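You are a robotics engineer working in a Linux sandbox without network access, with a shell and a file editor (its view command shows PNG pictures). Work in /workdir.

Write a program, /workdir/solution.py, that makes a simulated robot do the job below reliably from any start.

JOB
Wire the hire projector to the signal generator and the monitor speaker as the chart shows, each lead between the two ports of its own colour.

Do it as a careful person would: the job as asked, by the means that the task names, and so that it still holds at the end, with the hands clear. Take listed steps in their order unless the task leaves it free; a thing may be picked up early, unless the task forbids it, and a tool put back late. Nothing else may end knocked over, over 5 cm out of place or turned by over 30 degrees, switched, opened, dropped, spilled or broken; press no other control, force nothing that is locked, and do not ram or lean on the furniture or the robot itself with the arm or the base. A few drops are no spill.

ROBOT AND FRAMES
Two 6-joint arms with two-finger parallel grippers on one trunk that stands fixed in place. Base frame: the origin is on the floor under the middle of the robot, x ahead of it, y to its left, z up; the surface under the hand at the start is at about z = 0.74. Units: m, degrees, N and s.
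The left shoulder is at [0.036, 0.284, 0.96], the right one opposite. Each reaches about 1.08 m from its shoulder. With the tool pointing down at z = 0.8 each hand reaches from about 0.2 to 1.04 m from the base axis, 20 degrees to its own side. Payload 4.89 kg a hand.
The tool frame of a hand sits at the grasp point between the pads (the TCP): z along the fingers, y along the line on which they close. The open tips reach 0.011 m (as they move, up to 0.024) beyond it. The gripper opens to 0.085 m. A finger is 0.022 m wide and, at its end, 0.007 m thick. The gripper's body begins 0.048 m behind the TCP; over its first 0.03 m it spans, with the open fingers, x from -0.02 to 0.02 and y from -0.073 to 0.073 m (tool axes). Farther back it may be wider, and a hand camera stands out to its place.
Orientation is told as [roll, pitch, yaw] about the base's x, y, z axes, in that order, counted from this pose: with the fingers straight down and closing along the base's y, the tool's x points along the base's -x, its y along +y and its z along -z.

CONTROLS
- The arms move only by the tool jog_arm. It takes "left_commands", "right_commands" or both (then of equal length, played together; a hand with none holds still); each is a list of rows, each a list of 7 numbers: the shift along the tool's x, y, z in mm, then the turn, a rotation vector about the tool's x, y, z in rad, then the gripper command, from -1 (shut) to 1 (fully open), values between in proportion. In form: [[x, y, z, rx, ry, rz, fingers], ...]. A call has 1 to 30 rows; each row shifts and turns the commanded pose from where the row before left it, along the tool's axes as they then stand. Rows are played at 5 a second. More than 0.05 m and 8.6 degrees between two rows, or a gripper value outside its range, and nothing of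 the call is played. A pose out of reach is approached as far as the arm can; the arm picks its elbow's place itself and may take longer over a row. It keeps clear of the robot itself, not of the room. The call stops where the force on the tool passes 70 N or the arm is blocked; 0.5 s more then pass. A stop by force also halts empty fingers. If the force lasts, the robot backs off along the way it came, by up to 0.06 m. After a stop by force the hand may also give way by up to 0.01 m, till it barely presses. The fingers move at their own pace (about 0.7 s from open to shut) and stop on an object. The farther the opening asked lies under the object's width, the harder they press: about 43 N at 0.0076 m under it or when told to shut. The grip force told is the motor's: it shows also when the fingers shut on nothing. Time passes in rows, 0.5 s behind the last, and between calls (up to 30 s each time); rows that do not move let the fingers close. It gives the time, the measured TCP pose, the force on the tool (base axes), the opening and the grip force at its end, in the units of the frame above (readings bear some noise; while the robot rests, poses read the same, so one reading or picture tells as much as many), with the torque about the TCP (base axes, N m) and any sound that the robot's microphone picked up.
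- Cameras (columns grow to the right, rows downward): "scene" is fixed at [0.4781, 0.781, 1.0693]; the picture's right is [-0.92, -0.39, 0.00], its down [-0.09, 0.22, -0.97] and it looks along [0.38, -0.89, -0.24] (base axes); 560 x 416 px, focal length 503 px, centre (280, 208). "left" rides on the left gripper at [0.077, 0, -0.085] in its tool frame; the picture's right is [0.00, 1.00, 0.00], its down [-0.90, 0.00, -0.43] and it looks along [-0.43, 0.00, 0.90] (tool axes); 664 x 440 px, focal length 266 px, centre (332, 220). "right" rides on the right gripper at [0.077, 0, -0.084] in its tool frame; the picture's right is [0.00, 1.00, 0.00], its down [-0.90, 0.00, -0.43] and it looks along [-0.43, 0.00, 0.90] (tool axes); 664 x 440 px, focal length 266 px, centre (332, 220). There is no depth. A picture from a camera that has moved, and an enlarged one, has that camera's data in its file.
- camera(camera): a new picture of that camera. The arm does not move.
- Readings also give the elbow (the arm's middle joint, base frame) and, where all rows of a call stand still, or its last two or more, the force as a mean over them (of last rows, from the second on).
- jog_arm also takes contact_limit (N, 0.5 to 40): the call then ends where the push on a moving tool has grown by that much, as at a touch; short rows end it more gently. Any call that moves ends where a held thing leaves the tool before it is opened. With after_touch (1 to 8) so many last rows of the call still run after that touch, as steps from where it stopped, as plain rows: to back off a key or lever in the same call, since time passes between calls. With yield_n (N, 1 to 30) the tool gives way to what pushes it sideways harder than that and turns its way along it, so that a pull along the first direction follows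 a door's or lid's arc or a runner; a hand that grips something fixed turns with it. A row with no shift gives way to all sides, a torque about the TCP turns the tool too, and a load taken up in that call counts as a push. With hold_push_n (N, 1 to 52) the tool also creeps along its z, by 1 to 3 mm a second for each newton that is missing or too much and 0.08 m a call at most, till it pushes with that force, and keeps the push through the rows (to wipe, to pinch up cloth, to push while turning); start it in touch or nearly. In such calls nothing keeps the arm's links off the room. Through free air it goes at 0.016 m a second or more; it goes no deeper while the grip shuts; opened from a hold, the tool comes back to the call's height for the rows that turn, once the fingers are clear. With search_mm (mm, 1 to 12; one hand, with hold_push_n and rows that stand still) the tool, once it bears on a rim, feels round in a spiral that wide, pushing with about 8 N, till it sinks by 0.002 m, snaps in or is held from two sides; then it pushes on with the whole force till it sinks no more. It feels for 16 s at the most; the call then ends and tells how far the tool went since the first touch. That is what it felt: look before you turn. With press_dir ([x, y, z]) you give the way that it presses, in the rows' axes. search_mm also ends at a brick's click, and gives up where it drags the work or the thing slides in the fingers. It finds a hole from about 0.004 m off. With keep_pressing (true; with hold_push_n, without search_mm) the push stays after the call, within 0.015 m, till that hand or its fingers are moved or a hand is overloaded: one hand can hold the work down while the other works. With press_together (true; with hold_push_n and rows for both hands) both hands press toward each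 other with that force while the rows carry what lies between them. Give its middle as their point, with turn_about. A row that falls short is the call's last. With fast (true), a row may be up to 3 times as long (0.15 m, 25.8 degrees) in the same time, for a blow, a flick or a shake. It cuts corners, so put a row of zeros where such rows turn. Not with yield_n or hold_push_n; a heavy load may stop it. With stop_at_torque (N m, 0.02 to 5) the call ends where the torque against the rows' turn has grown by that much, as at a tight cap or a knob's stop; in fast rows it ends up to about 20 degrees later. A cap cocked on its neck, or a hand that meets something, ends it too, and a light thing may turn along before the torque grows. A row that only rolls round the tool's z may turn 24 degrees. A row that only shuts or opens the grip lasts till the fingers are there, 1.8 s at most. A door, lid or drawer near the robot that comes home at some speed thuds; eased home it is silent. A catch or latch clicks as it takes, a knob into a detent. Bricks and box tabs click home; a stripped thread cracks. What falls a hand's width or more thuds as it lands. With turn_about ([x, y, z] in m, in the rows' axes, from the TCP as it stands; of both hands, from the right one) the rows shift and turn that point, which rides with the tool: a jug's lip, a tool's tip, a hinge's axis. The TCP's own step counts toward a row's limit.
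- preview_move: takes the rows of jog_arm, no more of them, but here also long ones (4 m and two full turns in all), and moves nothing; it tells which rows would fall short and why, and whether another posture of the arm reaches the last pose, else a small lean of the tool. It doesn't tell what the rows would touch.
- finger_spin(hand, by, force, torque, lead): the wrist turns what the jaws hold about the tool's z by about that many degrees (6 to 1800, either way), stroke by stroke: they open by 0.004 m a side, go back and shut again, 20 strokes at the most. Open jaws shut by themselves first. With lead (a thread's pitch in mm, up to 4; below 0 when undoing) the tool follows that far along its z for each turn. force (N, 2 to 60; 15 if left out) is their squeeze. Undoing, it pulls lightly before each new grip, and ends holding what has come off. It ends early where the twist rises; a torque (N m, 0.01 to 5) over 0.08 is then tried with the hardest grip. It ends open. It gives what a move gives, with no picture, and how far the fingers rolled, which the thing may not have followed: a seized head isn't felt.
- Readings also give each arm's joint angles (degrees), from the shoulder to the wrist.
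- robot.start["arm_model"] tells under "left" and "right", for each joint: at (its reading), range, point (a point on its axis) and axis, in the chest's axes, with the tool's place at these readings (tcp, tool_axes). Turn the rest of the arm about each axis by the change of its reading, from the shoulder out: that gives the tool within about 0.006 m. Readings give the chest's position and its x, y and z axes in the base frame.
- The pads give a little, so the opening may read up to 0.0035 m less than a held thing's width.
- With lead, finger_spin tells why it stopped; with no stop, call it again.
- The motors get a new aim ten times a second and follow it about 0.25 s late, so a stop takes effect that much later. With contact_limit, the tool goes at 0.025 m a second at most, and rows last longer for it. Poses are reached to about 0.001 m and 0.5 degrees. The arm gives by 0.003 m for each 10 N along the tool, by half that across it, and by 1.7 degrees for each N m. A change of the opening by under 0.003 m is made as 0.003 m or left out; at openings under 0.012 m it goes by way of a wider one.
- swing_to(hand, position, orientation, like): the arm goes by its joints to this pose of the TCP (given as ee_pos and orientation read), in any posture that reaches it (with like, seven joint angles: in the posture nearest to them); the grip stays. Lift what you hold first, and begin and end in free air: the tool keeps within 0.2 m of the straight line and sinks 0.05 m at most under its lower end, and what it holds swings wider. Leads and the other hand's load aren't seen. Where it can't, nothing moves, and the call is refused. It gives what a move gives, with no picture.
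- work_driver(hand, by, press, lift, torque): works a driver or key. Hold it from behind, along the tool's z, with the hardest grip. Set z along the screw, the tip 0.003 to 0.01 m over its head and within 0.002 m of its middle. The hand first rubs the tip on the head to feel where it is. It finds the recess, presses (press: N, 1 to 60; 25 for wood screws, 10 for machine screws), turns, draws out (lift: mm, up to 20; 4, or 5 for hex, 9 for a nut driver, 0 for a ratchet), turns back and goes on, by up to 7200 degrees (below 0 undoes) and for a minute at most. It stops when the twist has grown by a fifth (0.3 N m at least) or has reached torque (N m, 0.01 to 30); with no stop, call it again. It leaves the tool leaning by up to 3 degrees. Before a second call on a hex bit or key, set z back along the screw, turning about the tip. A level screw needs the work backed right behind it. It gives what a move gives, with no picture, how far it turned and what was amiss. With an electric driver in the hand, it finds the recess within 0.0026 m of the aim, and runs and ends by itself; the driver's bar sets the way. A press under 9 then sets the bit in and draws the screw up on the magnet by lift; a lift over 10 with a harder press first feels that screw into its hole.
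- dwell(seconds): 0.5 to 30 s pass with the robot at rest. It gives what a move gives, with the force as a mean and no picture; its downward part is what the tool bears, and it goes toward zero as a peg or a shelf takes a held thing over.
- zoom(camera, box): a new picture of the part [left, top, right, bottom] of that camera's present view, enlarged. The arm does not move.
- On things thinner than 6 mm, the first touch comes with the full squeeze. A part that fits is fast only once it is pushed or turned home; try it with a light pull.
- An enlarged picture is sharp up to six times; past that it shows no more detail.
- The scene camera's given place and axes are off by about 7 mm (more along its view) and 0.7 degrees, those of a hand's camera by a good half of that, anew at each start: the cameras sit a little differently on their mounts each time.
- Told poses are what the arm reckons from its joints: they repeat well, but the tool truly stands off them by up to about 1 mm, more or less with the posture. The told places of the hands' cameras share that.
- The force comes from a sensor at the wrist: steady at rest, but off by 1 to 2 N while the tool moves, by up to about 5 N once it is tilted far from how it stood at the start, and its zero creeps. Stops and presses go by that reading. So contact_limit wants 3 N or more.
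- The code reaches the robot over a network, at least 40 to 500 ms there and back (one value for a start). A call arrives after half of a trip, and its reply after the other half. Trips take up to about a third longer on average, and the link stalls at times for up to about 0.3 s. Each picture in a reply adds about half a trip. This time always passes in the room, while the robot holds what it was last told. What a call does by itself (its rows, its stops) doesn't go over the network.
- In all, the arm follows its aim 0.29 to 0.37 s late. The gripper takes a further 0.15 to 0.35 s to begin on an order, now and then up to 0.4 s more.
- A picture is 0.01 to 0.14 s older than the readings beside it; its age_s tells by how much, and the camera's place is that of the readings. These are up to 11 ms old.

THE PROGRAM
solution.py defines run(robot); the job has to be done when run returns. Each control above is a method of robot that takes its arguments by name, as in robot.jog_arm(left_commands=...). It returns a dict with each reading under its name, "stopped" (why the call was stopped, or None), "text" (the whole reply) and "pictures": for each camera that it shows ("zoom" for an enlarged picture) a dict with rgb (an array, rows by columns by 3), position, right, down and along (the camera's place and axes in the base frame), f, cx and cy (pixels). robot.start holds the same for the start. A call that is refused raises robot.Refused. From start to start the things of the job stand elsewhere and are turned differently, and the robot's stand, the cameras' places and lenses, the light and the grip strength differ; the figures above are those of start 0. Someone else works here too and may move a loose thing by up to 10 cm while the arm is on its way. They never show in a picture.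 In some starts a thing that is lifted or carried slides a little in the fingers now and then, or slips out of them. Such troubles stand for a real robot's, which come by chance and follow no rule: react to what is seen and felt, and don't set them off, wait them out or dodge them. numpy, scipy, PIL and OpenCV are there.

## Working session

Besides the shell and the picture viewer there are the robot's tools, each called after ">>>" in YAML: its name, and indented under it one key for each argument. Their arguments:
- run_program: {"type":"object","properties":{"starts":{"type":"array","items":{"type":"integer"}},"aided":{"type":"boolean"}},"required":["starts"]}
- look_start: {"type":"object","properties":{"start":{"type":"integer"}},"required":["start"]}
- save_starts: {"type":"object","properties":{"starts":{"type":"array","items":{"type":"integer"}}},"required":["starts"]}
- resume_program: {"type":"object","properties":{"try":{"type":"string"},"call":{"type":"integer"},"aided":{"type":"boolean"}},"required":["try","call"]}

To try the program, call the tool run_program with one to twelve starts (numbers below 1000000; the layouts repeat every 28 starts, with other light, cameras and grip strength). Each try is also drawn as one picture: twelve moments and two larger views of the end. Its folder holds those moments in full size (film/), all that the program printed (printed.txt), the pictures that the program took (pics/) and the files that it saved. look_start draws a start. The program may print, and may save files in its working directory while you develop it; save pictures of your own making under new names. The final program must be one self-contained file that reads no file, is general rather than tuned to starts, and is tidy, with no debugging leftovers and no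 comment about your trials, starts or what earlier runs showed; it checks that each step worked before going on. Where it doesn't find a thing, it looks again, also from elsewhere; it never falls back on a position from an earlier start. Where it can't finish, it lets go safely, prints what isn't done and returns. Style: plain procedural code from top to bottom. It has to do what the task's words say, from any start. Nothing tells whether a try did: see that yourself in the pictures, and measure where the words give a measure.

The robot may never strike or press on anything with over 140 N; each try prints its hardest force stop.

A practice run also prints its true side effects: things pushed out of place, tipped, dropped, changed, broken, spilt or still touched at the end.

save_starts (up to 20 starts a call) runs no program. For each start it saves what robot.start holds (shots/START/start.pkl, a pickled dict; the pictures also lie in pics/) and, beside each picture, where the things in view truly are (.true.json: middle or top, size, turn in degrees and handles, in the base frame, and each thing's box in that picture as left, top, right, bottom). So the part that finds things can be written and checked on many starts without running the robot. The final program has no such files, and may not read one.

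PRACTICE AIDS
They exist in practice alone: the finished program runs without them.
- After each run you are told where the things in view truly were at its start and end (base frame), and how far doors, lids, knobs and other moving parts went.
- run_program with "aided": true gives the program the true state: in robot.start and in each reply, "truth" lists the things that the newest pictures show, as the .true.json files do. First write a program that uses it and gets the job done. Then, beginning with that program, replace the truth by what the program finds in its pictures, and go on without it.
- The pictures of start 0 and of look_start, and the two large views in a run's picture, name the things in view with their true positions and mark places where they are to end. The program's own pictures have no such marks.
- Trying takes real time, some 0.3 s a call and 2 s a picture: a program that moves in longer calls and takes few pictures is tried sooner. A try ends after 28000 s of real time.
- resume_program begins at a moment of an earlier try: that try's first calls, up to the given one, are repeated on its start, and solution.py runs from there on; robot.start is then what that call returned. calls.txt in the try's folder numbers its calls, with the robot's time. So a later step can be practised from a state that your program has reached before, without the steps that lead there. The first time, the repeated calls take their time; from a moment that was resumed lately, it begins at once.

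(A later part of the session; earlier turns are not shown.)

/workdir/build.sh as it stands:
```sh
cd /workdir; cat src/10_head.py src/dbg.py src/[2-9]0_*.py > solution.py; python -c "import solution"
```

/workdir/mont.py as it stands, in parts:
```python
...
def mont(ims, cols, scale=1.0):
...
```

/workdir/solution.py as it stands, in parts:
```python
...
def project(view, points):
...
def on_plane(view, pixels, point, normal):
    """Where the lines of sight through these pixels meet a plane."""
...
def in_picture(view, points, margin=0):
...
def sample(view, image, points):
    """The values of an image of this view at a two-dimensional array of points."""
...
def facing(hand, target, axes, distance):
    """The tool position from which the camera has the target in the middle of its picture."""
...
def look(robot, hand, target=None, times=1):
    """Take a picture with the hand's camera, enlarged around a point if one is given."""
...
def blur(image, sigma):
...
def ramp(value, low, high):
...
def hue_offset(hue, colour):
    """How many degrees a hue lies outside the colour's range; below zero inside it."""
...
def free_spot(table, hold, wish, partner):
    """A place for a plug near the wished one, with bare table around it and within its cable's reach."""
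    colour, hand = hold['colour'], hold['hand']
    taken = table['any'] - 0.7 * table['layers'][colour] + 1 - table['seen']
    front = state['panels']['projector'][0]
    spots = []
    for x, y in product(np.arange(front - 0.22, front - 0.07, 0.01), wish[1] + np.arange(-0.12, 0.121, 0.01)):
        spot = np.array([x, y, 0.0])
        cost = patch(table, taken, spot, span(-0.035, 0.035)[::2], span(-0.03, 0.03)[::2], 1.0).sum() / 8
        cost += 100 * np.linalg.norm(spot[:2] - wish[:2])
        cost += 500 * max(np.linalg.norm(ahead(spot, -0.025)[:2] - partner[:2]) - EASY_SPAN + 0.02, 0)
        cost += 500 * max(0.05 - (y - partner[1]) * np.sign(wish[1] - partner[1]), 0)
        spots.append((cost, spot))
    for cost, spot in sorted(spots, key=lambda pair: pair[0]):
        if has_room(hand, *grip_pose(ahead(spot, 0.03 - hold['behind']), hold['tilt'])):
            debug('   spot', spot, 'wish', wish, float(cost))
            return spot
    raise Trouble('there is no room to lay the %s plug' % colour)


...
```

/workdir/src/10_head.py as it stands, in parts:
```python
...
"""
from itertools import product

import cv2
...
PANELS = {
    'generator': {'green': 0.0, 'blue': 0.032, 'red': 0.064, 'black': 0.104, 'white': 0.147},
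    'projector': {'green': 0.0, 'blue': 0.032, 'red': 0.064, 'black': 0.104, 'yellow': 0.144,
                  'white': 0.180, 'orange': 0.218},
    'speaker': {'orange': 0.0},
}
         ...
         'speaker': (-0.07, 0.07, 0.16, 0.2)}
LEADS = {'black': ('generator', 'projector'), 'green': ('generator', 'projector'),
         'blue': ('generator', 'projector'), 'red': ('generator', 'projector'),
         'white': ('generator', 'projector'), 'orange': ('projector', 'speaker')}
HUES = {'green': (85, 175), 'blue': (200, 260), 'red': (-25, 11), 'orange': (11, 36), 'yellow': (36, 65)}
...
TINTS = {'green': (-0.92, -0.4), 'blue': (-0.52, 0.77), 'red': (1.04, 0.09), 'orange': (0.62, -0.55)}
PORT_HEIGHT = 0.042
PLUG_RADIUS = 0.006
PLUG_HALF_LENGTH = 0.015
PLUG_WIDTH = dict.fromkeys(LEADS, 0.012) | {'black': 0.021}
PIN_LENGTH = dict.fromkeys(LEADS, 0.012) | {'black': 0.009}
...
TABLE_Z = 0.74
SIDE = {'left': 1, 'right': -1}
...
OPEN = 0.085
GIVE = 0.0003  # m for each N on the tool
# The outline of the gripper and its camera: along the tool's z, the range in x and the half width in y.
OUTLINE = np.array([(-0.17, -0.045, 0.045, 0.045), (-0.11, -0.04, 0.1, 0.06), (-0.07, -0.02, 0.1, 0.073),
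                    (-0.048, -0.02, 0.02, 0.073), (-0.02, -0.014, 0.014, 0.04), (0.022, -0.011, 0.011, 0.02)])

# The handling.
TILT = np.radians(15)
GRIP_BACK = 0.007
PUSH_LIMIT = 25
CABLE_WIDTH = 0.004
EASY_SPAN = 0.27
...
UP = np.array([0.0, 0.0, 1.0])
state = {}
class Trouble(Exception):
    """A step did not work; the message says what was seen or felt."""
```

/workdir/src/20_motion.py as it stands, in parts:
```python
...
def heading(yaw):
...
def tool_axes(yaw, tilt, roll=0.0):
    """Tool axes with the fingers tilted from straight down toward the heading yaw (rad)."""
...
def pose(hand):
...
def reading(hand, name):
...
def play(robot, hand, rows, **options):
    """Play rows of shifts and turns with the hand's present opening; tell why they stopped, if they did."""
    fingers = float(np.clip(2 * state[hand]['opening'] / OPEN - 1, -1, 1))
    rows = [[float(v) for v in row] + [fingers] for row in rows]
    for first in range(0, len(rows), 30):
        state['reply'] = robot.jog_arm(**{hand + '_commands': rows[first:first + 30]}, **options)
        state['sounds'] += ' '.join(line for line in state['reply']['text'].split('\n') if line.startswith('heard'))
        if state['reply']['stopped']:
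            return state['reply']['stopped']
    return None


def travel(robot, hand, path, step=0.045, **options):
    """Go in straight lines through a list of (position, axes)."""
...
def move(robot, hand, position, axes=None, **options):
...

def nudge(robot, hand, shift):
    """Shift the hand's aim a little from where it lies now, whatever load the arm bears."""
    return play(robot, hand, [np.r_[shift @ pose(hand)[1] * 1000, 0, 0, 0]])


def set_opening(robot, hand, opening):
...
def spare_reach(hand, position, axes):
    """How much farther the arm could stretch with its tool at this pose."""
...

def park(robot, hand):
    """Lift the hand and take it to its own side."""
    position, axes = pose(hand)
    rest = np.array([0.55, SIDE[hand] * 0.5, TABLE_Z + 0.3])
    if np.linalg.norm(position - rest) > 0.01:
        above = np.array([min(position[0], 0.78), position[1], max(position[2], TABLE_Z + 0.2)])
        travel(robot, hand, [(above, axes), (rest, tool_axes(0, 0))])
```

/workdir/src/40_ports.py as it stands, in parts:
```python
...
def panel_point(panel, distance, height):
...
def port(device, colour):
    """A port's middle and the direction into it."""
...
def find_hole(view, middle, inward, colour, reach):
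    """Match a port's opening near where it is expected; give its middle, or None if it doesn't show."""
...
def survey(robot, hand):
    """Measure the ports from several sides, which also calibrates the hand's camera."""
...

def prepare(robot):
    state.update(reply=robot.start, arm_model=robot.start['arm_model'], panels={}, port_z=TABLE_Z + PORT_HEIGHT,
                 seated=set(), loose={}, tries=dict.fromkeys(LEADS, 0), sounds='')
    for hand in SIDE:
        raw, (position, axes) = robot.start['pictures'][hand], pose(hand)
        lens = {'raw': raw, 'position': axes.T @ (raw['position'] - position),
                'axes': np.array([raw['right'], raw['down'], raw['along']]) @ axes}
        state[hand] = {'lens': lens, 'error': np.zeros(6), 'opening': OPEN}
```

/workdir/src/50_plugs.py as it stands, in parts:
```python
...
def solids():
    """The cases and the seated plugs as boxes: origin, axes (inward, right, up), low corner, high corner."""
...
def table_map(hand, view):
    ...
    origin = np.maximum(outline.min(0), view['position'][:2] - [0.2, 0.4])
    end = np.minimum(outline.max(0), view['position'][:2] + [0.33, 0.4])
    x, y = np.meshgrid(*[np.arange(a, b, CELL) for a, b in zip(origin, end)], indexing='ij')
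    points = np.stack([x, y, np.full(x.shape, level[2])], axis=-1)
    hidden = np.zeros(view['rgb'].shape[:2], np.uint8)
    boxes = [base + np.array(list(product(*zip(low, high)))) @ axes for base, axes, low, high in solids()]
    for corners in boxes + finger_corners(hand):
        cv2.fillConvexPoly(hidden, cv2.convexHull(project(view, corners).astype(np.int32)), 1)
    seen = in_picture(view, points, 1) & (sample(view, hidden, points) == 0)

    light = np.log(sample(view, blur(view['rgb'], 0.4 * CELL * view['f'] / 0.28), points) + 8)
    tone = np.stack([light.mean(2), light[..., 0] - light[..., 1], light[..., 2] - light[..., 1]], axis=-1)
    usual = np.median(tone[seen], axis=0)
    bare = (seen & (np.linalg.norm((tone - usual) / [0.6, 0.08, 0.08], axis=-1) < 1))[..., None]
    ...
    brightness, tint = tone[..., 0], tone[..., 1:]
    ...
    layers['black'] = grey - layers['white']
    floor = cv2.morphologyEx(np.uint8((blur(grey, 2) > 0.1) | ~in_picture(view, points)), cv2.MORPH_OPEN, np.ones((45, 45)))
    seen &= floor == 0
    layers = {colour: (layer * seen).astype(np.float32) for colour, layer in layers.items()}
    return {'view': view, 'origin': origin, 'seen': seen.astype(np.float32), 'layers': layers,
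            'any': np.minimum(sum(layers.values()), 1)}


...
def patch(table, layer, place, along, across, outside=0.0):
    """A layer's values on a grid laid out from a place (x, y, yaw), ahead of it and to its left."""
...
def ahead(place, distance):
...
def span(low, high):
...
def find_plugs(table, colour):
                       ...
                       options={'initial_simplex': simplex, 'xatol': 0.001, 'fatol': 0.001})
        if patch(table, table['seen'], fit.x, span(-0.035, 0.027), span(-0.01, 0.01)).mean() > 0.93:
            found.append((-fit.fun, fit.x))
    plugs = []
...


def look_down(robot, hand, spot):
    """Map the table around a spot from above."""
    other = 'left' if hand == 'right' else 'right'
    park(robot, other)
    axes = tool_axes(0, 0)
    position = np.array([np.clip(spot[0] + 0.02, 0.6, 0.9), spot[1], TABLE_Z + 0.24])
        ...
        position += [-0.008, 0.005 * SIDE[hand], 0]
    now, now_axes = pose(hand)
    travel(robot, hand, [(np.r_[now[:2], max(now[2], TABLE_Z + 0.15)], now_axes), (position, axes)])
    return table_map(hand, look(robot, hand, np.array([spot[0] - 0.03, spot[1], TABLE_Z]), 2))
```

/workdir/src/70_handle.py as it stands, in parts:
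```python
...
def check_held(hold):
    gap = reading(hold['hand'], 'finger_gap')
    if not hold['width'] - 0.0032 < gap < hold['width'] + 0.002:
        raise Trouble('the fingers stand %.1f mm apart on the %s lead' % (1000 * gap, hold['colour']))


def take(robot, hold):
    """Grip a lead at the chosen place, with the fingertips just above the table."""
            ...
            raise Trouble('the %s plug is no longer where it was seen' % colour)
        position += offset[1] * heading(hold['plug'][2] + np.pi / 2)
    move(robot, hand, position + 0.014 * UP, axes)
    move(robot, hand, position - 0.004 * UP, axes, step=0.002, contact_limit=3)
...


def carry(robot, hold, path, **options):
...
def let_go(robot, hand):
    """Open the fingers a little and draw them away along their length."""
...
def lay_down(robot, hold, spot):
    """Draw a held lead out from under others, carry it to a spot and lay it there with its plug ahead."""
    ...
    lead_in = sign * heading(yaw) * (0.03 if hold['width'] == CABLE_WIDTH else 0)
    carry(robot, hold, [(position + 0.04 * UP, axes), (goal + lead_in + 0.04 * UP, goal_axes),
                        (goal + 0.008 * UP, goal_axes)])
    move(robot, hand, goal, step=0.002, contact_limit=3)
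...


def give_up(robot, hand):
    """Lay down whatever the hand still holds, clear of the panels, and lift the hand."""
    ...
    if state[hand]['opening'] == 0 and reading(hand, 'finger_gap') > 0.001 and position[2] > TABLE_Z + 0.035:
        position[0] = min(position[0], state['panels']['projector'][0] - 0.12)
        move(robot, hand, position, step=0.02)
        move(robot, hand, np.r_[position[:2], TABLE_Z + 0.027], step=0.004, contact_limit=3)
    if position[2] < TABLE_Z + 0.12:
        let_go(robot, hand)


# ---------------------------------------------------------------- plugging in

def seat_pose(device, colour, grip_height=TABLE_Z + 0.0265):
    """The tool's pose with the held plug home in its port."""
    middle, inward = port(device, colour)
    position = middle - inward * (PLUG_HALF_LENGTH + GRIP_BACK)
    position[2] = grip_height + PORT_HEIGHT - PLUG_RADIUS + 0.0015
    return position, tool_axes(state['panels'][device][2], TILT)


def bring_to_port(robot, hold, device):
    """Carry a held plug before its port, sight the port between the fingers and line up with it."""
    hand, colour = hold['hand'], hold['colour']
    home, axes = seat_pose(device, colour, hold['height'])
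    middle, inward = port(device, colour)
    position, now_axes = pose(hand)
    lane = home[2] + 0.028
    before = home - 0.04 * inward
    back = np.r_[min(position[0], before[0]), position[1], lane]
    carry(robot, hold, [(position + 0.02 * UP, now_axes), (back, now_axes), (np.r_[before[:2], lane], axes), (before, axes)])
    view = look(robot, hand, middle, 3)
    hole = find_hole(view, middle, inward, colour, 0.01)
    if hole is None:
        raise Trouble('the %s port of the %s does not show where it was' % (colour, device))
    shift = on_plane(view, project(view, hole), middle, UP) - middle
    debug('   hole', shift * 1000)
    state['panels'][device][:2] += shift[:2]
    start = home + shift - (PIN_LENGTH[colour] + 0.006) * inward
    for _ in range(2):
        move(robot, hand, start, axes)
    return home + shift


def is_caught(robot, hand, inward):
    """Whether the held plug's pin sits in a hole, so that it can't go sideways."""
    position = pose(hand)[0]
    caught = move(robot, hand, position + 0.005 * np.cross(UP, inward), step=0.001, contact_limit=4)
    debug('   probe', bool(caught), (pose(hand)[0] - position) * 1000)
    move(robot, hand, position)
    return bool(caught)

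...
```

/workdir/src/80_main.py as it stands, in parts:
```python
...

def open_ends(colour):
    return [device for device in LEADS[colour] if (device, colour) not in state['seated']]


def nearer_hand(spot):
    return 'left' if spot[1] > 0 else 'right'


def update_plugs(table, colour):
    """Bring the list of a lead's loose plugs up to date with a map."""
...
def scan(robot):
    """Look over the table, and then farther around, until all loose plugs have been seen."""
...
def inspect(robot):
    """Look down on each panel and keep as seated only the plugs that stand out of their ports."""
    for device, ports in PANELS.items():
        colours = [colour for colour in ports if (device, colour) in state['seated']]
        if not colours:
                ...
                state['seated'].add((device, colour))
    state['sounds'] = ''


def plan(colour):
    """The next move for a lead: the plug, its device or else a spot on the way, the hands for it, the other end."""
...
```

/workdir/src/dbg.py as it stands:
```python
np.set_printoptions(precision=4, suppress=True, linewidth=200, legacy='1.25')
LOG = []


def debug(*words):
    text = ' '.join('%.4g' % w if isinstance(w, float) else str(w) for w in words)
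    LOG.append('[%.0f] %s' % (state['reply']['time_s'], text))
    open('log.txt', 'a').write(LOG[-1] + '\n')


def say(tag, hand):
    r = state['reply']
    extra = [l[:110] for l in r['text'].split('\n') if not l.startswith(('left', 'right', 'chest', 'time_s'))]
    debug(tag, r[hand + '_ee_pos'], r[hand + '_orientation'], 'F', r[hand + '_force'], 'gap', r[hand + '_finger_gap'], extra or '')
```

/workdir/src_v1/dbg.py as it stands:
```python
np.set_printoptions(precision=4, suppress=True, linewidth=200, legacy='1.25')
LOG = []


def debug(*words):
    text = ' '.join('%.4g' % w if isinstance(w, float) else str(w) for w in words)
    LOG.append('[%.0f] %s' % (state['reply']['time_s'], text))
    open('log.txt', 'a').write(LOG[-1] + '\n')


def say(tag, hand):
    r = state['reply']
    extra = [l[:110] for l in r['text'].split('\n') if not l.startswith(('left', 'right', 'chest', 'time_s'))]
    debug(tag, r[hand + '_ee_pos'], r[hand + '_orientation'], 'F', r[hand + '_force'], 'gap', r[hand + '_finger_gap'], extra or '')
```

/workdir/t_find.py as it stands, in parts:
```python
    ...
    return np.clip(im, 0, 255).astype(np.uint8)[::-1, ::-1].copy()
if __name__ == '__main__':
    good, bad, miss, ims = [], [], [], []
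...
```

View /workdir/v/a.png

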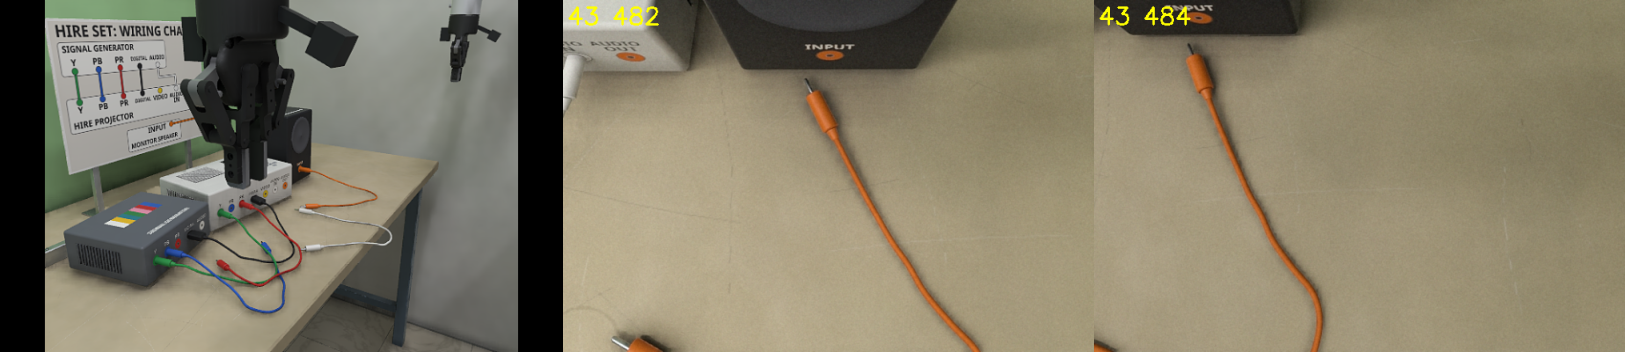

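```bash
cd /workdir; python - <<'E'
def sub(p, *pairs):
    s = open(p).read()
    for a, b in pairs:
        assert a in s, (p, a)
        s = s.replace(a, b)
    open(p, 'w').write(s)

sub('src/10_head.py',
 ("""LEADS = {'black': ('generator', 'projector'), 'green': ('generator', 'projector'),
         'blue': ('generator', 'projector'), 'red': ('generator', 'projector'),""",
  """LEADS = {'black': ('generator', 'projector'), 'blue': ('generator', 'projector'),
         'green': ('generator', 'projector'), 'red': ('generator', 'projector'),"""),
 ("""# The outline of the gripper and its camera: along the tool's z, the range in x and the half width in y.
OUTLINE = np.array([(-0.17, -0.045, 0.045, 0.045), (-0.11, -0.04, 0.1, 0.06), (-0.07, -0.02, 0.1, 0.073),
                    (-0.048, -0.02, 0.02, 0.073), (-0.02, -0.014, 0.014, 0.04), (0.022, -0.011, 0.011, 0.02)])
""", """# The gripper and its camera as boxes in the tool's frame: the range in x, the half width in y, the range in z.
GRIPPER = [(-0.011, 0.011, 0.022, 0.0, 0.022), (-0.016, 0.016, 0.04, -0.02, 0.0), (-0.018, 0.018, 0.058, -0.04, -0.02),
           (-0.02, 0.02, 0.073, -0.08, -0.04), (-0.056, 0.1, 0.03, -0.12, -0.074), (-0.042, 0.042, 0.042, -0.2, -0.08)]
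"""),
 ("TILT = np.radians(15)\n", "# The tilt of the fingers for each device; at the tall speaker the gripper has to lean farther back.\nTILT = {'generator': np.radians(15), 'projector': np.radians(15), 'speaker': np.radians(24)}\n"),
 ("GRIP_BACK = 0.007\n", ""),
 ("PUSH_LIMIT = 25\n", "GRIP_PUSH, SHOULDER_PUSH = 25, 46\nPIN_DROP = 0.02\n"),
)
sub('src/20_motion.py',
 ("""        state['sounds'] += ' '.join(line for line in state['reply']['text'].split('\\n') if line.startswith('heard'))
""", """        for heard in re.findall(r'heard:(.*)', state['reply']['text']):
            state['sounds'].update(re.findall(r'\\w+', heard))
"""),
 ('''def nudge(robot, hand, shift):
    """Shift the hand's aim a little from where it lies now, whatever load the arm bears."""
    return play(robot, hand, [np.r_[shift @ pose(hand)[1] * 1000, 0, 0, 0]])''',
  '''def nudge(robot, hand, *shifts):
    """Shift the hand's aim by small steps from where it lies now, whatever load the arm bears."""
    return play(robot, hand, [np.r_[shift @ pose(hand)[1] * 1000, 0, 0, 0] for shift in shifts])'''),
 ('''def park(robot, hand):''', '''def nearer_hand(spot):
    return 'left' if spot[1] > 0 else 'right'


def park(robot, hand):'''),
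)
s = open('src/20_motion.py').read() + '''

def come_over(robot, hand, position, axes):
    """Park the other hand, then bring this one up and over to a pose."""
    park(robot, 'left' if hand == 'right' else 'right')
    now, now_axes = pose(hand)
    travel(robot, hand, [(np.r_[now[:2], max(now[2], TABLE_Z + 0.15)], now_axes), (position, axes)])
'''
open('src/20_motion.py', 'w').write(s)
sub('src/10_head.py', ("from itertools import product\n", "import re\nfrom itertools import product\n"))
sub('src/40_ports.py',
 ("seated=set(), loose={}, tries=dict.fromkeys(LEADS, 0), sounds='')", "seated=set(), unsure=set(), loose={}, sounds=set(), moves=dict.fromkeys(LEADS, 0),\n                 misses=dict.fromkeys(LEADS, 0))"),
 ("'opening': OPEN}", "'opening': OPEN, 'aim': np.zeros(3)}"),
 ("def prepare(robot):", '''def follow_panel(robot, device):
    """Find a device again by the coloured rings of its ports, in case it has been pushed."""
    rings = {colour: distance for colour, distance in PANELS[device].items() if colour in HUES}
    panel, centre = state['panels'][device], np.mean(list(rings.values()))
    middle = panel_point(panel, centre, state['port_z'])
    hand, axes = nearer_hand(middle), tool_axes(0, np.radians(20))
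    come_over(robot, hand, facing(hand, middle, axes, 0.3), axes)
    view = look(robot, hand, middle, 2)
    hue, saturation, _ = cv2.split(cv2.cvtColor(blur(view['rgb'], 0.6) / 255, cv2.COLOR_RGB2HSV))
    masks = {colour: blur((hue_offset(hue, colour) < 0) * ramp(saturation, 0.35, 0.55), 1.5) for colour in rings}
    angles = np.radians(np.r_[np.arange(0, 360, 45), np.arange(0, 181, 45)])
    radii, weights = np.repeat([0.0065, 0.0115], [8, 5]), np.repeat([1 / 8, -1 / 5], [8, 5])

    def match(shifts, turn):
        right = np.cross(heading(panel[2] + turn), UP)
        outline = radii[:, None] * (np.outer(np.cos(angles), right) + np.outer(np.sin(angles), UP))
        return np.mean([sample(view, masks[colour], middle + shifts[:, None] + (distance - centre) * right + outline)
                        @ weights for colour, distance in rings.items()], axis=0) - 0.3 * abs(turn)

    shift, turn = np.zeros(3), 0.0
    for step, count, turn_step in ((0.003, 36, 0.06), (0.0007, 8, 0.012)):
        steps = step * np.arange(-count, count + 1)
        shifts = shift + np.array(list(product(steps, steps, [0])))
        turns = turn + turn_step * np.arange(-6, 7)
        scores = np.array([match(shifts, trial) for trial in turns])
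        i, j = np.unravel_index(scores.argmax(), scores.shape)
        shift, turn = shifts[j], turns[i]
    debug('follow', device, float(scores.max()), shift * 1000, float(np.degrees(turn)))
    if scores.max() > 0.45:
        state['panels'][device] = np.r_[panel_point([*(middle + shift)[:2], panel[2] + turn], -centre, 0)[:2], panel[2] + turn]


def prepare(robot):'''),
)
sub('src/50_plugs.py',
 ("""    seen = in_picture(view, points, 1) & (sample(view, hidden, points) == 0)
""", """    framed = in_picture(view, points, 1)
    seen = framed & (sample(view, hidden, points) == 0)
"""),
 ("~in_picture(view, points))", "~framed)"),
 ("""    return {'view': view, 'origin': origin, 'seen': seen.astype(np.float32), 'layers': layers,
            'any'""", """    return {'view': view, 'origin': origin, 'framed': framed.astype(np.float32), 'seen': seen.astype(np.float32),
            'layers': layers, 'any'"""),
 ("""        if patch(table, table['seen'], fit.x, span(-0.035, 0.027), span(-0.01, 0.01)).mean() > 0.93:
""", """        if all(patch(table, table[layer], fit.x, span(-0.035, front), span(-0.01, 0.01)).mean() > 0.93
               for layer, front in (('framed', 0.027), ('seen', 0.008))):
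"""),
 ("""    other = 'left' if hand == 'right' else 'right'
    park(robot, other)
""", ""),
 ("""    now, now_axes = pose(hand)
    travel(robot, hand, [(np.r_[now[:2], max(now[2], TABLE_Z + 0.15)], now_axes), (position, axes)])
""", "    come_over(robot, hand, position, axes)\n"),
)
E
cat > src/60_holds.py <<'E'


# ---------------------------------------------------------------- choosing where to grip and where to lay down

def open_ends(colour):
    return [device for device in LEADS[colour] if (device, colour) not in state['seated']]


def depth_under(colour, point):
    """How far a point lies inside the bow in which a lead hangs once both its ends are in."""
    first, second = [port(device, colour)[0] for device in LEADS[colour]]
    middle = (first + second) / 2
    aside = abs(point[1] - middle[1])
    return min(first[1] - middle[1] + 0.02 - aside, point[0] - middle[0] + 0.17 - 0.8 * max(aside - 0.06, 0))


def is_enclosed(point):
    return any(depth_under(colour, point) > 0 for colour in LEADS if not open_ends(colour))


def grip_back(tilt):
    """How far the TCP stands behind a plug's middle when the tilted pads hold the rear part of its body."""
    return 0.014 + 0.022 * np.sin(tilt) - 0.011 * np.cos(tilt) - 0.004 * np.tan(tilt)


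def grip_pose(place, tilt):
    """The tool's pose with its fingertips on the table at a place."""
    height = 0.022 * np.cos(tilt) + 0.011 * abs(np.sin(tilt)) + 0.0014
    return np.array([place[0], place[1], TABLE_Z + height]), tool_axes(place[2], tilt)


def has_room(hand, position, axes):
    """Whether the arm reaches a pose and its gripper stays clear of the cases and the seated plugs."""
    points = [point for x0, x1, half, z0, z1 in GRIPPER
              for point in product(np.linspace(x0, x1, 5), np.linspace(-half, half, 9), np.linspace(z0, z1, 4))]
    points = position + np.array(points) @ axes.T
    for origin, box_axes, low, high in solids():
        local = (points - origin) @ box_axes.T
        if np.any(np.all((local > low) & (local < high), axis=1)):
            return False
    return spare_reach(hand, position, axes) > 0.008


def clutter(table, place, along, inner, outer):
    """The area in mm2 that is not bare table in two strips, one on each side of a place."""
    across = np.r_[-span(inner, outer), span(inner, outer)]
    return patch(table, table['any'] + 1 - table['seen'], place, span(*along), across, 1.0).sum()


def is_crossed(table, colour, place, along, half):
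    others = sum(table['layers'][other] for other in TINTS if other != colour)
    return patch(table, others, place, span(*along), span(-half, half)).sum() > 12


def lies_free(table, colour, plug):
    """Whether the fingers can come down beside a plug and take nothing else with it."""
    half = PLUG_WIDTH[colour] / 2
    beside = clutter(table, plug, (-0.02, 0.012), half + 0.003, half + 0.013)
    in_front = clutter(table, plug, (0.016, 0.024), half + 0.001, half + 0.005)
    debug('   free?', colour, plug, float(beside), float(in_front))
    return beside + in_front < 15 and not is_crossed(table, colour, plug, (-0.018, 0.024), half + 0.002)


def trace_cable(table, colour, plug):
    """Places on the cable behind a plug, 5 mm apart from 30 mm on, each heading toward the plug."""
    filled = 0.6 * table['layers'][colour] + 0.4 * table['any']
    places = [ahead(plug, -0.02)]
    for _ in range(36):
        turns = np.linspace(-0.45, 0.45, 19)
        fits = [patch(table, filled, places[-1] + [0, 0, turn], span(-0.012, -0.002), span(-0.001, 0.001)).mean()
                - 0.1 * abs(turn) for turn in turns]
        if max(fits) < 0.3:
            break
        places.append(ahead(places[-1] + [0, 0, turns[np.argmax(fits)]], -0.005))
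    return [np.r_[middle[:2], np.arctan2(*(front - back)[1::-1])]
            for front, middle, back in zip(places, places[2:], places[4:])]


def find_hold(table, colour, plug, hands, tilt):
    """The best way to take a plug: by its body if that lies free, or else by its cable, as near as can be."""
    cable = trace_cable(table, colour, plug)
    options = [(place, CABLE_WIDTH, 0.03 + 0.005 * number) for number, place in enumerate(cable)
               if number > 1 and not is_enclosed(place) and clutter(table, place, (-0.013, 0.013), 0.005, 0.015) < 15
               and not is_crossed(table, colour, place, (-0.013, 0.013), 0.005)]
    if lies_free(table, colour, plug):
        covered = any(patch(table, table['layers'][colour], place, span(-0.003, 0.003), span(-0.002, 0.002)).max(1).min()
                      < 0.3 for place in cable if is_enclosed(place))
        options.insert(len(options) if covered else 0, (ahead(plug, -grip_back(tilt)), PLUG_WIDTH[colour], grip_back(tilt)))
    holds = []
    for place, width, behind in options:
        yaw = (place[2] + np.pi) % (2 * np.pi) - np.pi
        backward = abs(yaw) > np.radians(105)
        place = np.r_[place[:2], yaw - np.pi * np.sign(yaw) * backward]
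        holds += [{'hand': hand, 'colour': colour, 'plug': plug, 'place': place, 'tilt': lean, 'width': width,
                   'behind': behind, 'backward': backward}
                  for lean, hand in product((0, tilt) if width == CABLE_WIDTH else (tilt,), hands)
                  if has_room(hand, *grip_pose(place, lean))][:1]
    return holds[3 * max(state['misses'][colour] - 1, 0) % len(holds)] if holds else None


def free_spot(table, hold, wish, partner):
    """A place for a plug near the wished one: on bare table, in its cable's reach and under no other lead's bow."""
    colour, hand = hold['colour'], hold['hand']
    taken = table['any'] - 0.7 * table['layers'][colour] + 1 - table['seen']
    bows = [other for number, other in enumerate(LEADS) if number < list(LEADS).index(colour) or not open_ends(other)]
    front = state['panels']['projector'][0]
    spots = []
    for x, y in product(np.arange(front - 0.225, front - 0.07, 0.01), wish[1] + np.arange(-0.12, 0.121, 0.01)):
        spot, along = np.array([x, y, 0.0]), span(-0.035, 0.035)[::2]
        cost = patch(table, taken, spot, along, span(-0.03, 0.03)[::2], 1.0).sum() / 8
        cost += patch(table, taken, spot, along, span(*sorted([0, wish[1] - y]))[::2], 1.0).sum() / 16
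        cost += 100 * np.linalg.norm(spot[:2] - wish[:2])
        cost += 1000 * max([0] + [depth_under(other, ahead(spot, 0.035)) for other in bows])
        cost += 500 * max(np.linalg.norm(ahead(spot, -0.025)[:2] - partner[:2]) - EASY_SPAN + 0.02, 0)
        if len(open_ends(colour)) == 2:
            cost += 500 * max(0.05 - (y - partner[1]) * np.sign(wish[1] - partner[1]), 0)
        spots.append((cost, spot))
    for cost, spot in sorted(spots, key=lambda pair: pair[0]):
        if has_room(hand, *grip_pose(ahead(spot, 0.03 - hold['behind']), hold['tilt'])):
            debug('   spot', spot, 'wish', wish, float(cost))
            return spot
    raise Trouble('there is no room to lay the %s plug' % colour)
E
python - <<'E'
p='/workdir/src/70_handle.py'; s=open(p).read()
s=s[:s.index("# ---------------------------------------------------------------- plugging in")]
def rep(a,b):
    global s
    assert a in s, a
    s=s.replace(a,b)
rep("< gap < hold['width'] + 0.002:", "< gap < hold['width'] + 0.0032:")
rep("        position += offset[1] * heading(hold['plug'][2] + np.pi / 2)\n", "        position += offset[0] * heading(hold['plug'][2]) + offset[1] * heading(hold['plug'][2] + np.pi / 2)\n")
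rep("""    carry(robot, hold, [(position + 0.04 * UP, axes), (goal + lead_in + 0.04 * UP, goal_axes),
                        (goal + 0.008 * UP, goal_axes)])""", """    lift = UP * (0.07 if is_enclosed(position) else 0.035)
    carry(robot, hold, [(position + lift, axes), (goal + lead_in + lift, goal_axes), (goal + 0.008 * UP, goal_axes)])""")
rep("""        position[0] = min(position[0], state['panels']['projector'][0] - 0.12)
        move(robot, hand, position, step=0.02)
        move(robot, hand, np.r_[position[:2], TABLE_Z + 0.027], step=0.004, contact_limit=3)
    if position[2] < TABLE_Z + 0.12:
        let_go(robot, hand)
""", """        front = state['panels']['projector'][0]
        back = np.array([min(position[0], front - 0.06), position[1], position[2]])
        clear = np.array([front - 0.21, position[1], TABLE_Z + 0.095])
        travel(robot, hand, [(back, axes), (np.r_[back[:2], clear[2]], axes), (clear, axes)], step=0.02, contact_limit=8)
        move(robot, hand, np.r_[pose(hand)[0][:2], TABLE_Z + 0.027], step=0.004, contact_limit=3)
    if position[2] < TABLE_Z + 0.11:
        let_go(robot, hand)
""")
s+='''# ---------------------------------------------------------------- plugging in

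def seat_pose(device, colour, grip_height=TABLE_Z + 0.0265):
    """The tool's pose with the held plug home in its port."""
    middle, inward = port(device, colour)
    position = middle - inward * (PLUG_HALF_LENGTH + grip_back(TILT[device]))
    position[2] = grip_height + PORT_HEIGHT - PLUG_RADIUS + 0.0004
    return position, tool_axes(state['panels'][device][2], TILT[device])


def bring_to_port(robot, hold, device):
    """Carry a held plug before its port, sight the port between the fingers and line up with it."""
    hand, colour = hold['hand'], hold['colour']
    home, axes = seat_pose(device, colour, hold['height'])
    middle, inward = port(device, colour)
    position, now_axes = pose(hand)
    lane = home[2] + 0.028
    before = home - 0.04 * inward
    back = np.r_[min(position[0], before[0]), position[1], lane]
    carry(robot, hold, [(position + 0.02 * UP, now_axes), (back, now_axes), (np.r_[before[:2], lane], axes), (before, axes)])
    view = look(robot, hand, middle, 3)
    hole = find_hole(view, middle, inward, colour, 0.01)
    if hole is None:
        raise Trouble('the %s port of the %s does not show where it was' % (colour, device))
    shift = on_plane(view, project(view, hole), middle, UP) - middle
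    debug('   hole', shift * 1000, 'aim', state[hand]['aim'] * 1000)
    state['panels'][device][:2] += shift[:2]
    home += shift + state[hand]['aim']
    for _ in range(2):
        move(robot, hand, home - (PIN_LENGTH[colour] + 0.006) * inward, axes)
    return home


def is_caught(robot, hand, inward):
    """Whether the held plug's pin sits in a hole, so that it can't go sideways."""
    position = pose(hand)[0]
    caught = move(robot, hand, position + 0.005 * np.cross(UP, inward), step=0.001, contact_limit=4)
    debug('   probe', bool(caught), (pose(hand)[0] - position) * 1000)
    move(robot, hand, position)
    return bool(caught)


def feel_for_hole(robot, hold, inward, idle, width):
    """Feel round on the panel with the pin; then take the load off and stand the tool as it was."""
    hand = hold['hand']
    position, axes = pose(hand)
    tip = (inward * (hold['behind'] + PLUG_HALF_LENGTH + PIN_LENGTH[hold['colour']]) - PIN_DROP * UP) @ axes
    play(robot, hand, [np.zeros(6)] * 2, hold_push_n=8, search_mm=width, press_dir=list(map(float, inward @ axes)))
    debug('   search', (pose(hand)[0] + pose(hand)[1] @ tip - position - axes @ tip) * 1000, reading(hand, 'force') - idle, reading(hand, 'orientation'), state['sounds'])
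    nudge(robot, hand, GIVE * (reading(hand, 'force') - idle))
    position, now_axes = pose(hand)
    move(robot, hand, position + (now_axes - axes) @ tip, axes)


def push_home(robot, hand, inward, idle, limit):
    """Push in short steps, giving way to the sides and rocking a plug that sticks, until it has snapped home."""
    across = np.cross(UP, inward)
    rocking = [0.0015 * step for side in (across, UP) for step in (side, 0 * side, -2 * side, 0 * side, side)]
    trace = []
    origin = pose(hand)[0]
    for _ in range(18):
        load = reading(hand, 'force') - idle
        push, snapped = -load @ inward, 'snap' in state['sounds']
        trace.append('%.1f:%.0f,%.0f,%.0f%s' % ((pose(hand)[0] - origin) @ inward * 1000, push, load[1], load[2], '*' * snapped))
        if push > limit:
            break
        step = 0.002 * inward + 0.7 * GIVE * (load + push * inward)
        if nudge(robot, hand, step, *(rocking if push > GRIP_PUSH + 3 and not snapped else [])) or snapped:
            break
    debug('   push', ' '.join(trace), reading(hand, 'force') - idle)
    nudge(robot, hand, 0.9 * GIVE * (reading(hand, 'force') - idle))
    return 'snap' in state['sounds']


def push_from_behind(robot, hold, inward, idle):
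    """Push a plug that sits in its port by its shoulders, which takes more force than the grip can give."""
    hand = hold['hand']
    position, axes = pose(hand)
    for drop in (0.002, 0.0):
        set_opening(robot, hand, hold['width'] + 0.008)
        move(robot, hand, position - drop * UP - 0.04 * inward, axes)
        set_opening(robot, hand, 0.006 + 0.18 * hold['width'])
        met = move(robot, hand, position - drop * UP - 0.015 * inward, axes, step=0.002, contact_limit=5)
        debug('   behind', (pose(hand)[0] - position) * 1000, float(reading(hand, 'finger_gap')) * 1000)
        if not met or push_home(robot, hand, inward, idle, SHOULDER_PUSH):
            break
    nudge(robot, hand, -0.004 * inward)


def plug_in(robot, hold, device):
    """Bring a held plug to its port, get its pin into the hole and push it until it snaps home."""
    hand, colour = hold['hand'], hold['colour']
    home = bring_to_port(robot, hold, device)
    inward, idle = port(device, colour)[1], reading(hand, 'force')
    state['sounds'].discard('snap')
    move(robot, hand, home + 0.005 * inward, step=0.002, contact_limit=4)
    debug('   met', (pose(hand)[0] - home) * 1000, reading(hand, 'force') - idle)
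    for width in (0, 5, 9, 9):
        if width:
            feel_for_hole(robot, hold, inward, idle, width)
            check_held(hold)
        if is_caught(robot, hand, inward):
            if push_home(robot, hand, inward, idle, GRIP_PUSH):
                break
            nudge(robot, hand, -0.002 * inward)
            if is_caught(robot, hand, inward):
                break
    else:
        raise Trouble('the %s plug does not find the hole in the %s' % (colour, device))
    offset = pose(hand)[0] - home
    depth = offset @ inward
    debug('   home', colour, device, hand, state['sounds'], offset * 1000, reading(hand, 'orientation'))
    state[hand]['aim'] += 0.5 * np.clip(offset - depth * inward, -0.0015, 0.0015)
    state['panels'][device][:2] += 0.8 * np.clip(depth, 0, 0.013) * inward[:2]
    if 'snap' not in state['sounds']:
        push_from_behind(robot, hold, inward, idle)
    state['seated'].add((device, colour))
    state['unsure'].discard((device, colour))
    let_go(robot, hand)
    if 'snap' not in state['sounds']:
        state['unsure'].add((device, colour))
        raise Trouble('the %s plug was not heard to snap into the %s' % (colour, device))
'''
open(p,'w').write(s)

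p='/workdir/src/80_main.py'; s=open(p).read()
rep('''def open_ends(colour):
    return [device for device in LEADS[colour] if (device, colour) not in state['seated']]


def nearer_hand(spot):
    return 'left' if spot[1] > 0 else 'right'


''','')
rep('''    """Look down on each panel and keep as seated only the plugs that stand out of their ports."""
    for device, ports in PANELS.items():
''','''    """Find each device again, look down on it and keep as seated only the plugs that stand in their ports."""
    for device, ports in PANELS.items():
        follow_panel(robot, device)
''')
rep("    state['sounds'] = ''\n","    state['sounds'].clear()\n")
s=s[:s.index("def plan(colour):")]+'''def loose_plugs(colour):
    return [plug for _, plug in state['loose'][colour][:len(open_ends(colour))]]


def lies_under(colour, plug):
    return max(depth_under(colour, ahead(plug, distance)) for distance in (-0.015, 0.025)) > 0


def plan(colour, making_way_for):
    """The next move for a lead: which plug, with which hands, and into its port or else to a spot on the table."""
    ends, plugs = open_ends(colour), loose_plugs(colour)
    if len(plugs) < len(ends):
        return None
    if len(ends) == 2:
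        forward = heading(0) + heading(plugs[0][2]) + heading(plugs[1][2])
        plugs.sort(key=lambda plug: -plug[:2] @ np.cross(UP, forward)[:2])
        partners = [ahead(plug, -0.025) for plug in plugs[::-1]]
    else:
        middle, inward = port(next(device for device in LEADS[colour] if device not in ends), colour)
        partners = [middle - 0.04 * inward]
    steps = []
    for plug, device, partner in zip(plugs, ends, partners):
        middle, inward = port(device, colour)
        side = 1 if device == LEADS[colour][0] else -1
        hands = [hand for hand in sorted(SIDE, key=lambda h: -SIDE[h] * (plug[1] + middle[1]))
                 if spare_reach(hand, *seat_pose(device, colour)) > 0.015
                 and spare_reach(hand, *grip_pose(plug, TILT[device])) > 0.012]
        if len(ends) == 2:
            uncrossed = side * (middle[1] - partner[1]) > (0.03 if partner[0] > middle[0] - 0.2 else -0.015)
            direct = hands and uncrossed and np.linalg.norm((middle - 0.04 * inward - partner)[:2]) < EASY_SPAN
        else:
            direct = hands and not making_way_for
        wish = np.array([middle[0] - 0.205, partner[1] + side * np.clip(side * (middle[1] - partner[1]), 0.06, 0.21)])
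        if making_way_for:
            wish[1] = plug[1] + np.clip(wish[1] - plug[1], -0.02, 0.02) * (len(ends) == 2)
        outward = side * (middle[1] - plug[1])
        if not making_way_for or lies_under(making_way_for, plug):
            steps.append({'plug': plug, 'device': device, 'direct': direct, 'wish': wish, 'partner': partner,
                          'hands': hands if direct else sorted(SIDE, key=lambda h: -SIDE[h] * (plug[1] + wish[1])),
                          'rank': (not direct, outward if direct else -outward)})
    return min(steps, key=lambda step: step['rank'], default=None)


def advance(robot, colour, making_way_for=None):
    """Make one move with a lead, on its own way or out of another's; tell whether there was one to make."""
    step = plan(colour, making_way_for)
    for _ in range(3):
        if step is None:
            return False
        looked = step['plug'][:2]
        table = look_down(robot, step['hands'][0], looked)
        for other in filter(open_ends, LEADS):
            update_plugs(table, other)
        step = plan(colour, making_way_for)
        if step and np.linalg.norm(looked - step['plug'][:2]) < 0.04:
            break
    hold = step and find_hold(table, colour, step['plug'], step['hands'], TILT[step['device']])
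    debug('step', colour, making_way_for, step and (step['plug'], step['device'], bool(step['direct'])), hold and (hold['hand'], hold['width'], hold['behind'], hold['backward']))
    if hold is None:
        return False
    hand = hold['hand']
    state['moves'][colour] += 1
    state['misses'][colour] += 1
    park(robot, 'left' if hand == 'right' else 'right')
    state['loose'][colour] = [pair for pair in state['loose'][colour] if pair[1] is not step['plug']]
    if step['direct'] and hold['width'] > CABLE_WIDTH and not hold['backward']:
        take(robot, hold)
        plug_in(robot, hold, step['device'])
    else:
        wish = np.array([step['wish'][0], step['plug'][1]]) if step['direct'] else step['wish']
        spot = free_spot(look_down(robot, hand, wish + [0.04, 0]), hold, wish, step['partner'])
        take(robot, hold)
        lay_down(robot, hold, spot)
        state['loose'][colour].insert(0, (0.6, spot))
        table = look_down(robot, hand, spot[:2] + [0.04, 0])
        for other in filter(open_ends, LEADS):
            update_plugs(table, other)
    state['misses'][colour] = 0
    if 'pop' in state['sounds']:
        raise Trouble('a plug was heard to pop out')
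    return True


def waiting():
    return [colour for colour in LEADS if open_ends(colour) and state['moves'][colour] < 12]


def make_move(robot):
    """Move on with the first lead that allows it, after getting other plugs out from under its bow."""
    for colour in waiting():
        later = waiting()[waiting().index(colour) + 1:]
        if any(advance(robot, other, colour) for other in later) or advance(robot, colour):
            return True
    return False


def wire_up(robot):
    """Work through the leads; look over everything again whenever that ends, well or not."""
    idle_rounds = 0
    while waiting() and idle_rounds < 2:
        moves = sum(state['moves'].values())
        scan(robot)
        try:
            while make_move(robot):
                pass
        except Trouble as trouble:
            debug('TROUBLE', trouble)
            print('Looking again, because', trouble)
            for hand in SIDE:
                give_up(robot, hand)
        inspect(robot)
        idle_rounds = 0 if sum(state['moves'].values()) > moves else idle_rounds + 1


def run(robot):
    prepare(robot)
    try:
        for hand, other in (('left', 'right'), ('right', 'left')):
            park(robot, other)
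            survey(robot, hand)
        wire_up(robot)
    except (Trouble, robot.Refused) as trouble:
        print('Stopping, because', trouble)
        for hand in SIDE:
            give_up(robot, hand)
    for hand in SIDE:
        park(robot, hand)
    missing = ['%s lead to the %s' % (colour, device) for colour in LEADS for device in LEADS[colour]
               if (device, colour) not in state['seated'] - state['unsure']]
    print('Not done: ' + ', '.join(missing) if missing else 'All six leads are plugged in at both ends.')
'''
open(p,'w').write(s)
E
cat > src/dbg_end.py <<'E'


class Watched:
    def __init__(self, robot):
        self.robot, self.start, self.Refused = robot, robot.start, robot.Refused
    def __getattr__(self, name):
        def call(**kw):
            reply = getattr(self.robot, name)(**kw)
            if name in ('zoom', 'camera'):
                PICS[0] += 1
            if reply.get('stopped') and 'as was asked' not in reply['stopped'] and 'it sank' not in reply['stopped']:
                debug('STOP', reply['stopped'][:140])
            if 'heard' in reply['text'] and (name != 'jog_arm' or 'snap' not in reply['text']):
                debug('HEARD', name, re.findall('heard.*', reply['text']))
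            if reply['time_s'] > 1900:
                raise SystemExit('too long')
            return reply
        return call


_run = run
def run(robot):
    _run(Watched(robot))
E
sed -i "s/^LOG = \[\]/LOG = []\nPICS = [0]/; s/LOG.append('\[%.0f\] %s' % (state\['reply'\]\['time_s'\], text))/LOG.append('[%.0f p%d] %s' % (state['reply']['time_s'], PICS[0], text))/" src/dbg.py
echo 'cd /workdir; cat src/10_head.py src/dbg.py src/[2-9]0_*.py src/dbg_end.py > solution.py; python -c "import solution"' > build.sh
cat > show.py <<'E'
import sys, glob, cv2
from mont import mont
# show.py cols scale run:k,k,a-b  (k-th picture that the program took)
def pics(d): return sorted([f for f in glob.glob('runs/%s/pics/*.png' % d) if not f.split('/')[-1].startswith('000_')], key=lambda f: int(f.split('/')[-1].split('_')[0]))
if __name__ == '__main__':
    ims = []
    for a in sys.argv[3:]:
        d, ns = a.split(':'); fs = pics(d)
        for part in ns.split(','):
            lo, hi = (part.split('-') * 2)[:2]
            for n in range(int(lo), min(int(hi), len(fs)) + 1):
                im = cv2.resize(cv2.imread(fs[n - 1]), (664, 440))[::-1, ::-1].copy(); cv2.putText(im, '%s p%d' % (d.split('start')[1], n), (5, 30), 0, 1, (0, 255, 255), 2); ims.append(im)
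    cv2.imwrite('v/a.png', mont(ims, int(sys.argv[1]), float(sys.argv[2])))
E
sh build.sh; ls runs/014_start43/pics | head -4; python t_find.py 2 | tail -3 | cut -c1-300
```

```text
000_left.json
000_left.png
000_right.json
000_right.png
bad 0 []
miss []
low [(47, 'orange', np.float32(0.52)), (32, 'green', np.float32(0.55)), (34, 'white', np.float32(0.63)), (35, 'black', np.float32(0.63)), (33, 'orange', np.float32(0.65)), (42, 'orange', np.float32(0.66)), (42, 'red', np.float32(0.67)), (46, 'white', np.float32(0.67)), (42, 'orange', np.float32(0.68
```

```bash
cd /workdir; cat build.sh; wc -l src/*.py solution.py; ls runs | tail -5
```

```text
cd /workdir; cat src/10_head.py src/dbg.py src/[2-9]0_*.py src/dbg_end.py > solution.py; python -c "import solution"
    64 src/10_head.py
    94 src/20_motion.py
    71 src/30_camera.py
   210 src/40_ports.py
   138 src/50_plugs.py
   122 src/60_holds.py
   203 src/70_handle.py
   182 src/80_main.py
    17 src/dbg.py
    23 src/dbg_end.py
    46 src/exp1.py
    24 src/exp2.py
    37 src/exp3.py
     9 src/exp4.py
  1124 solution.py
  2364 total
014_start28
014_start43
014_start44
014_start55
015_start0
```

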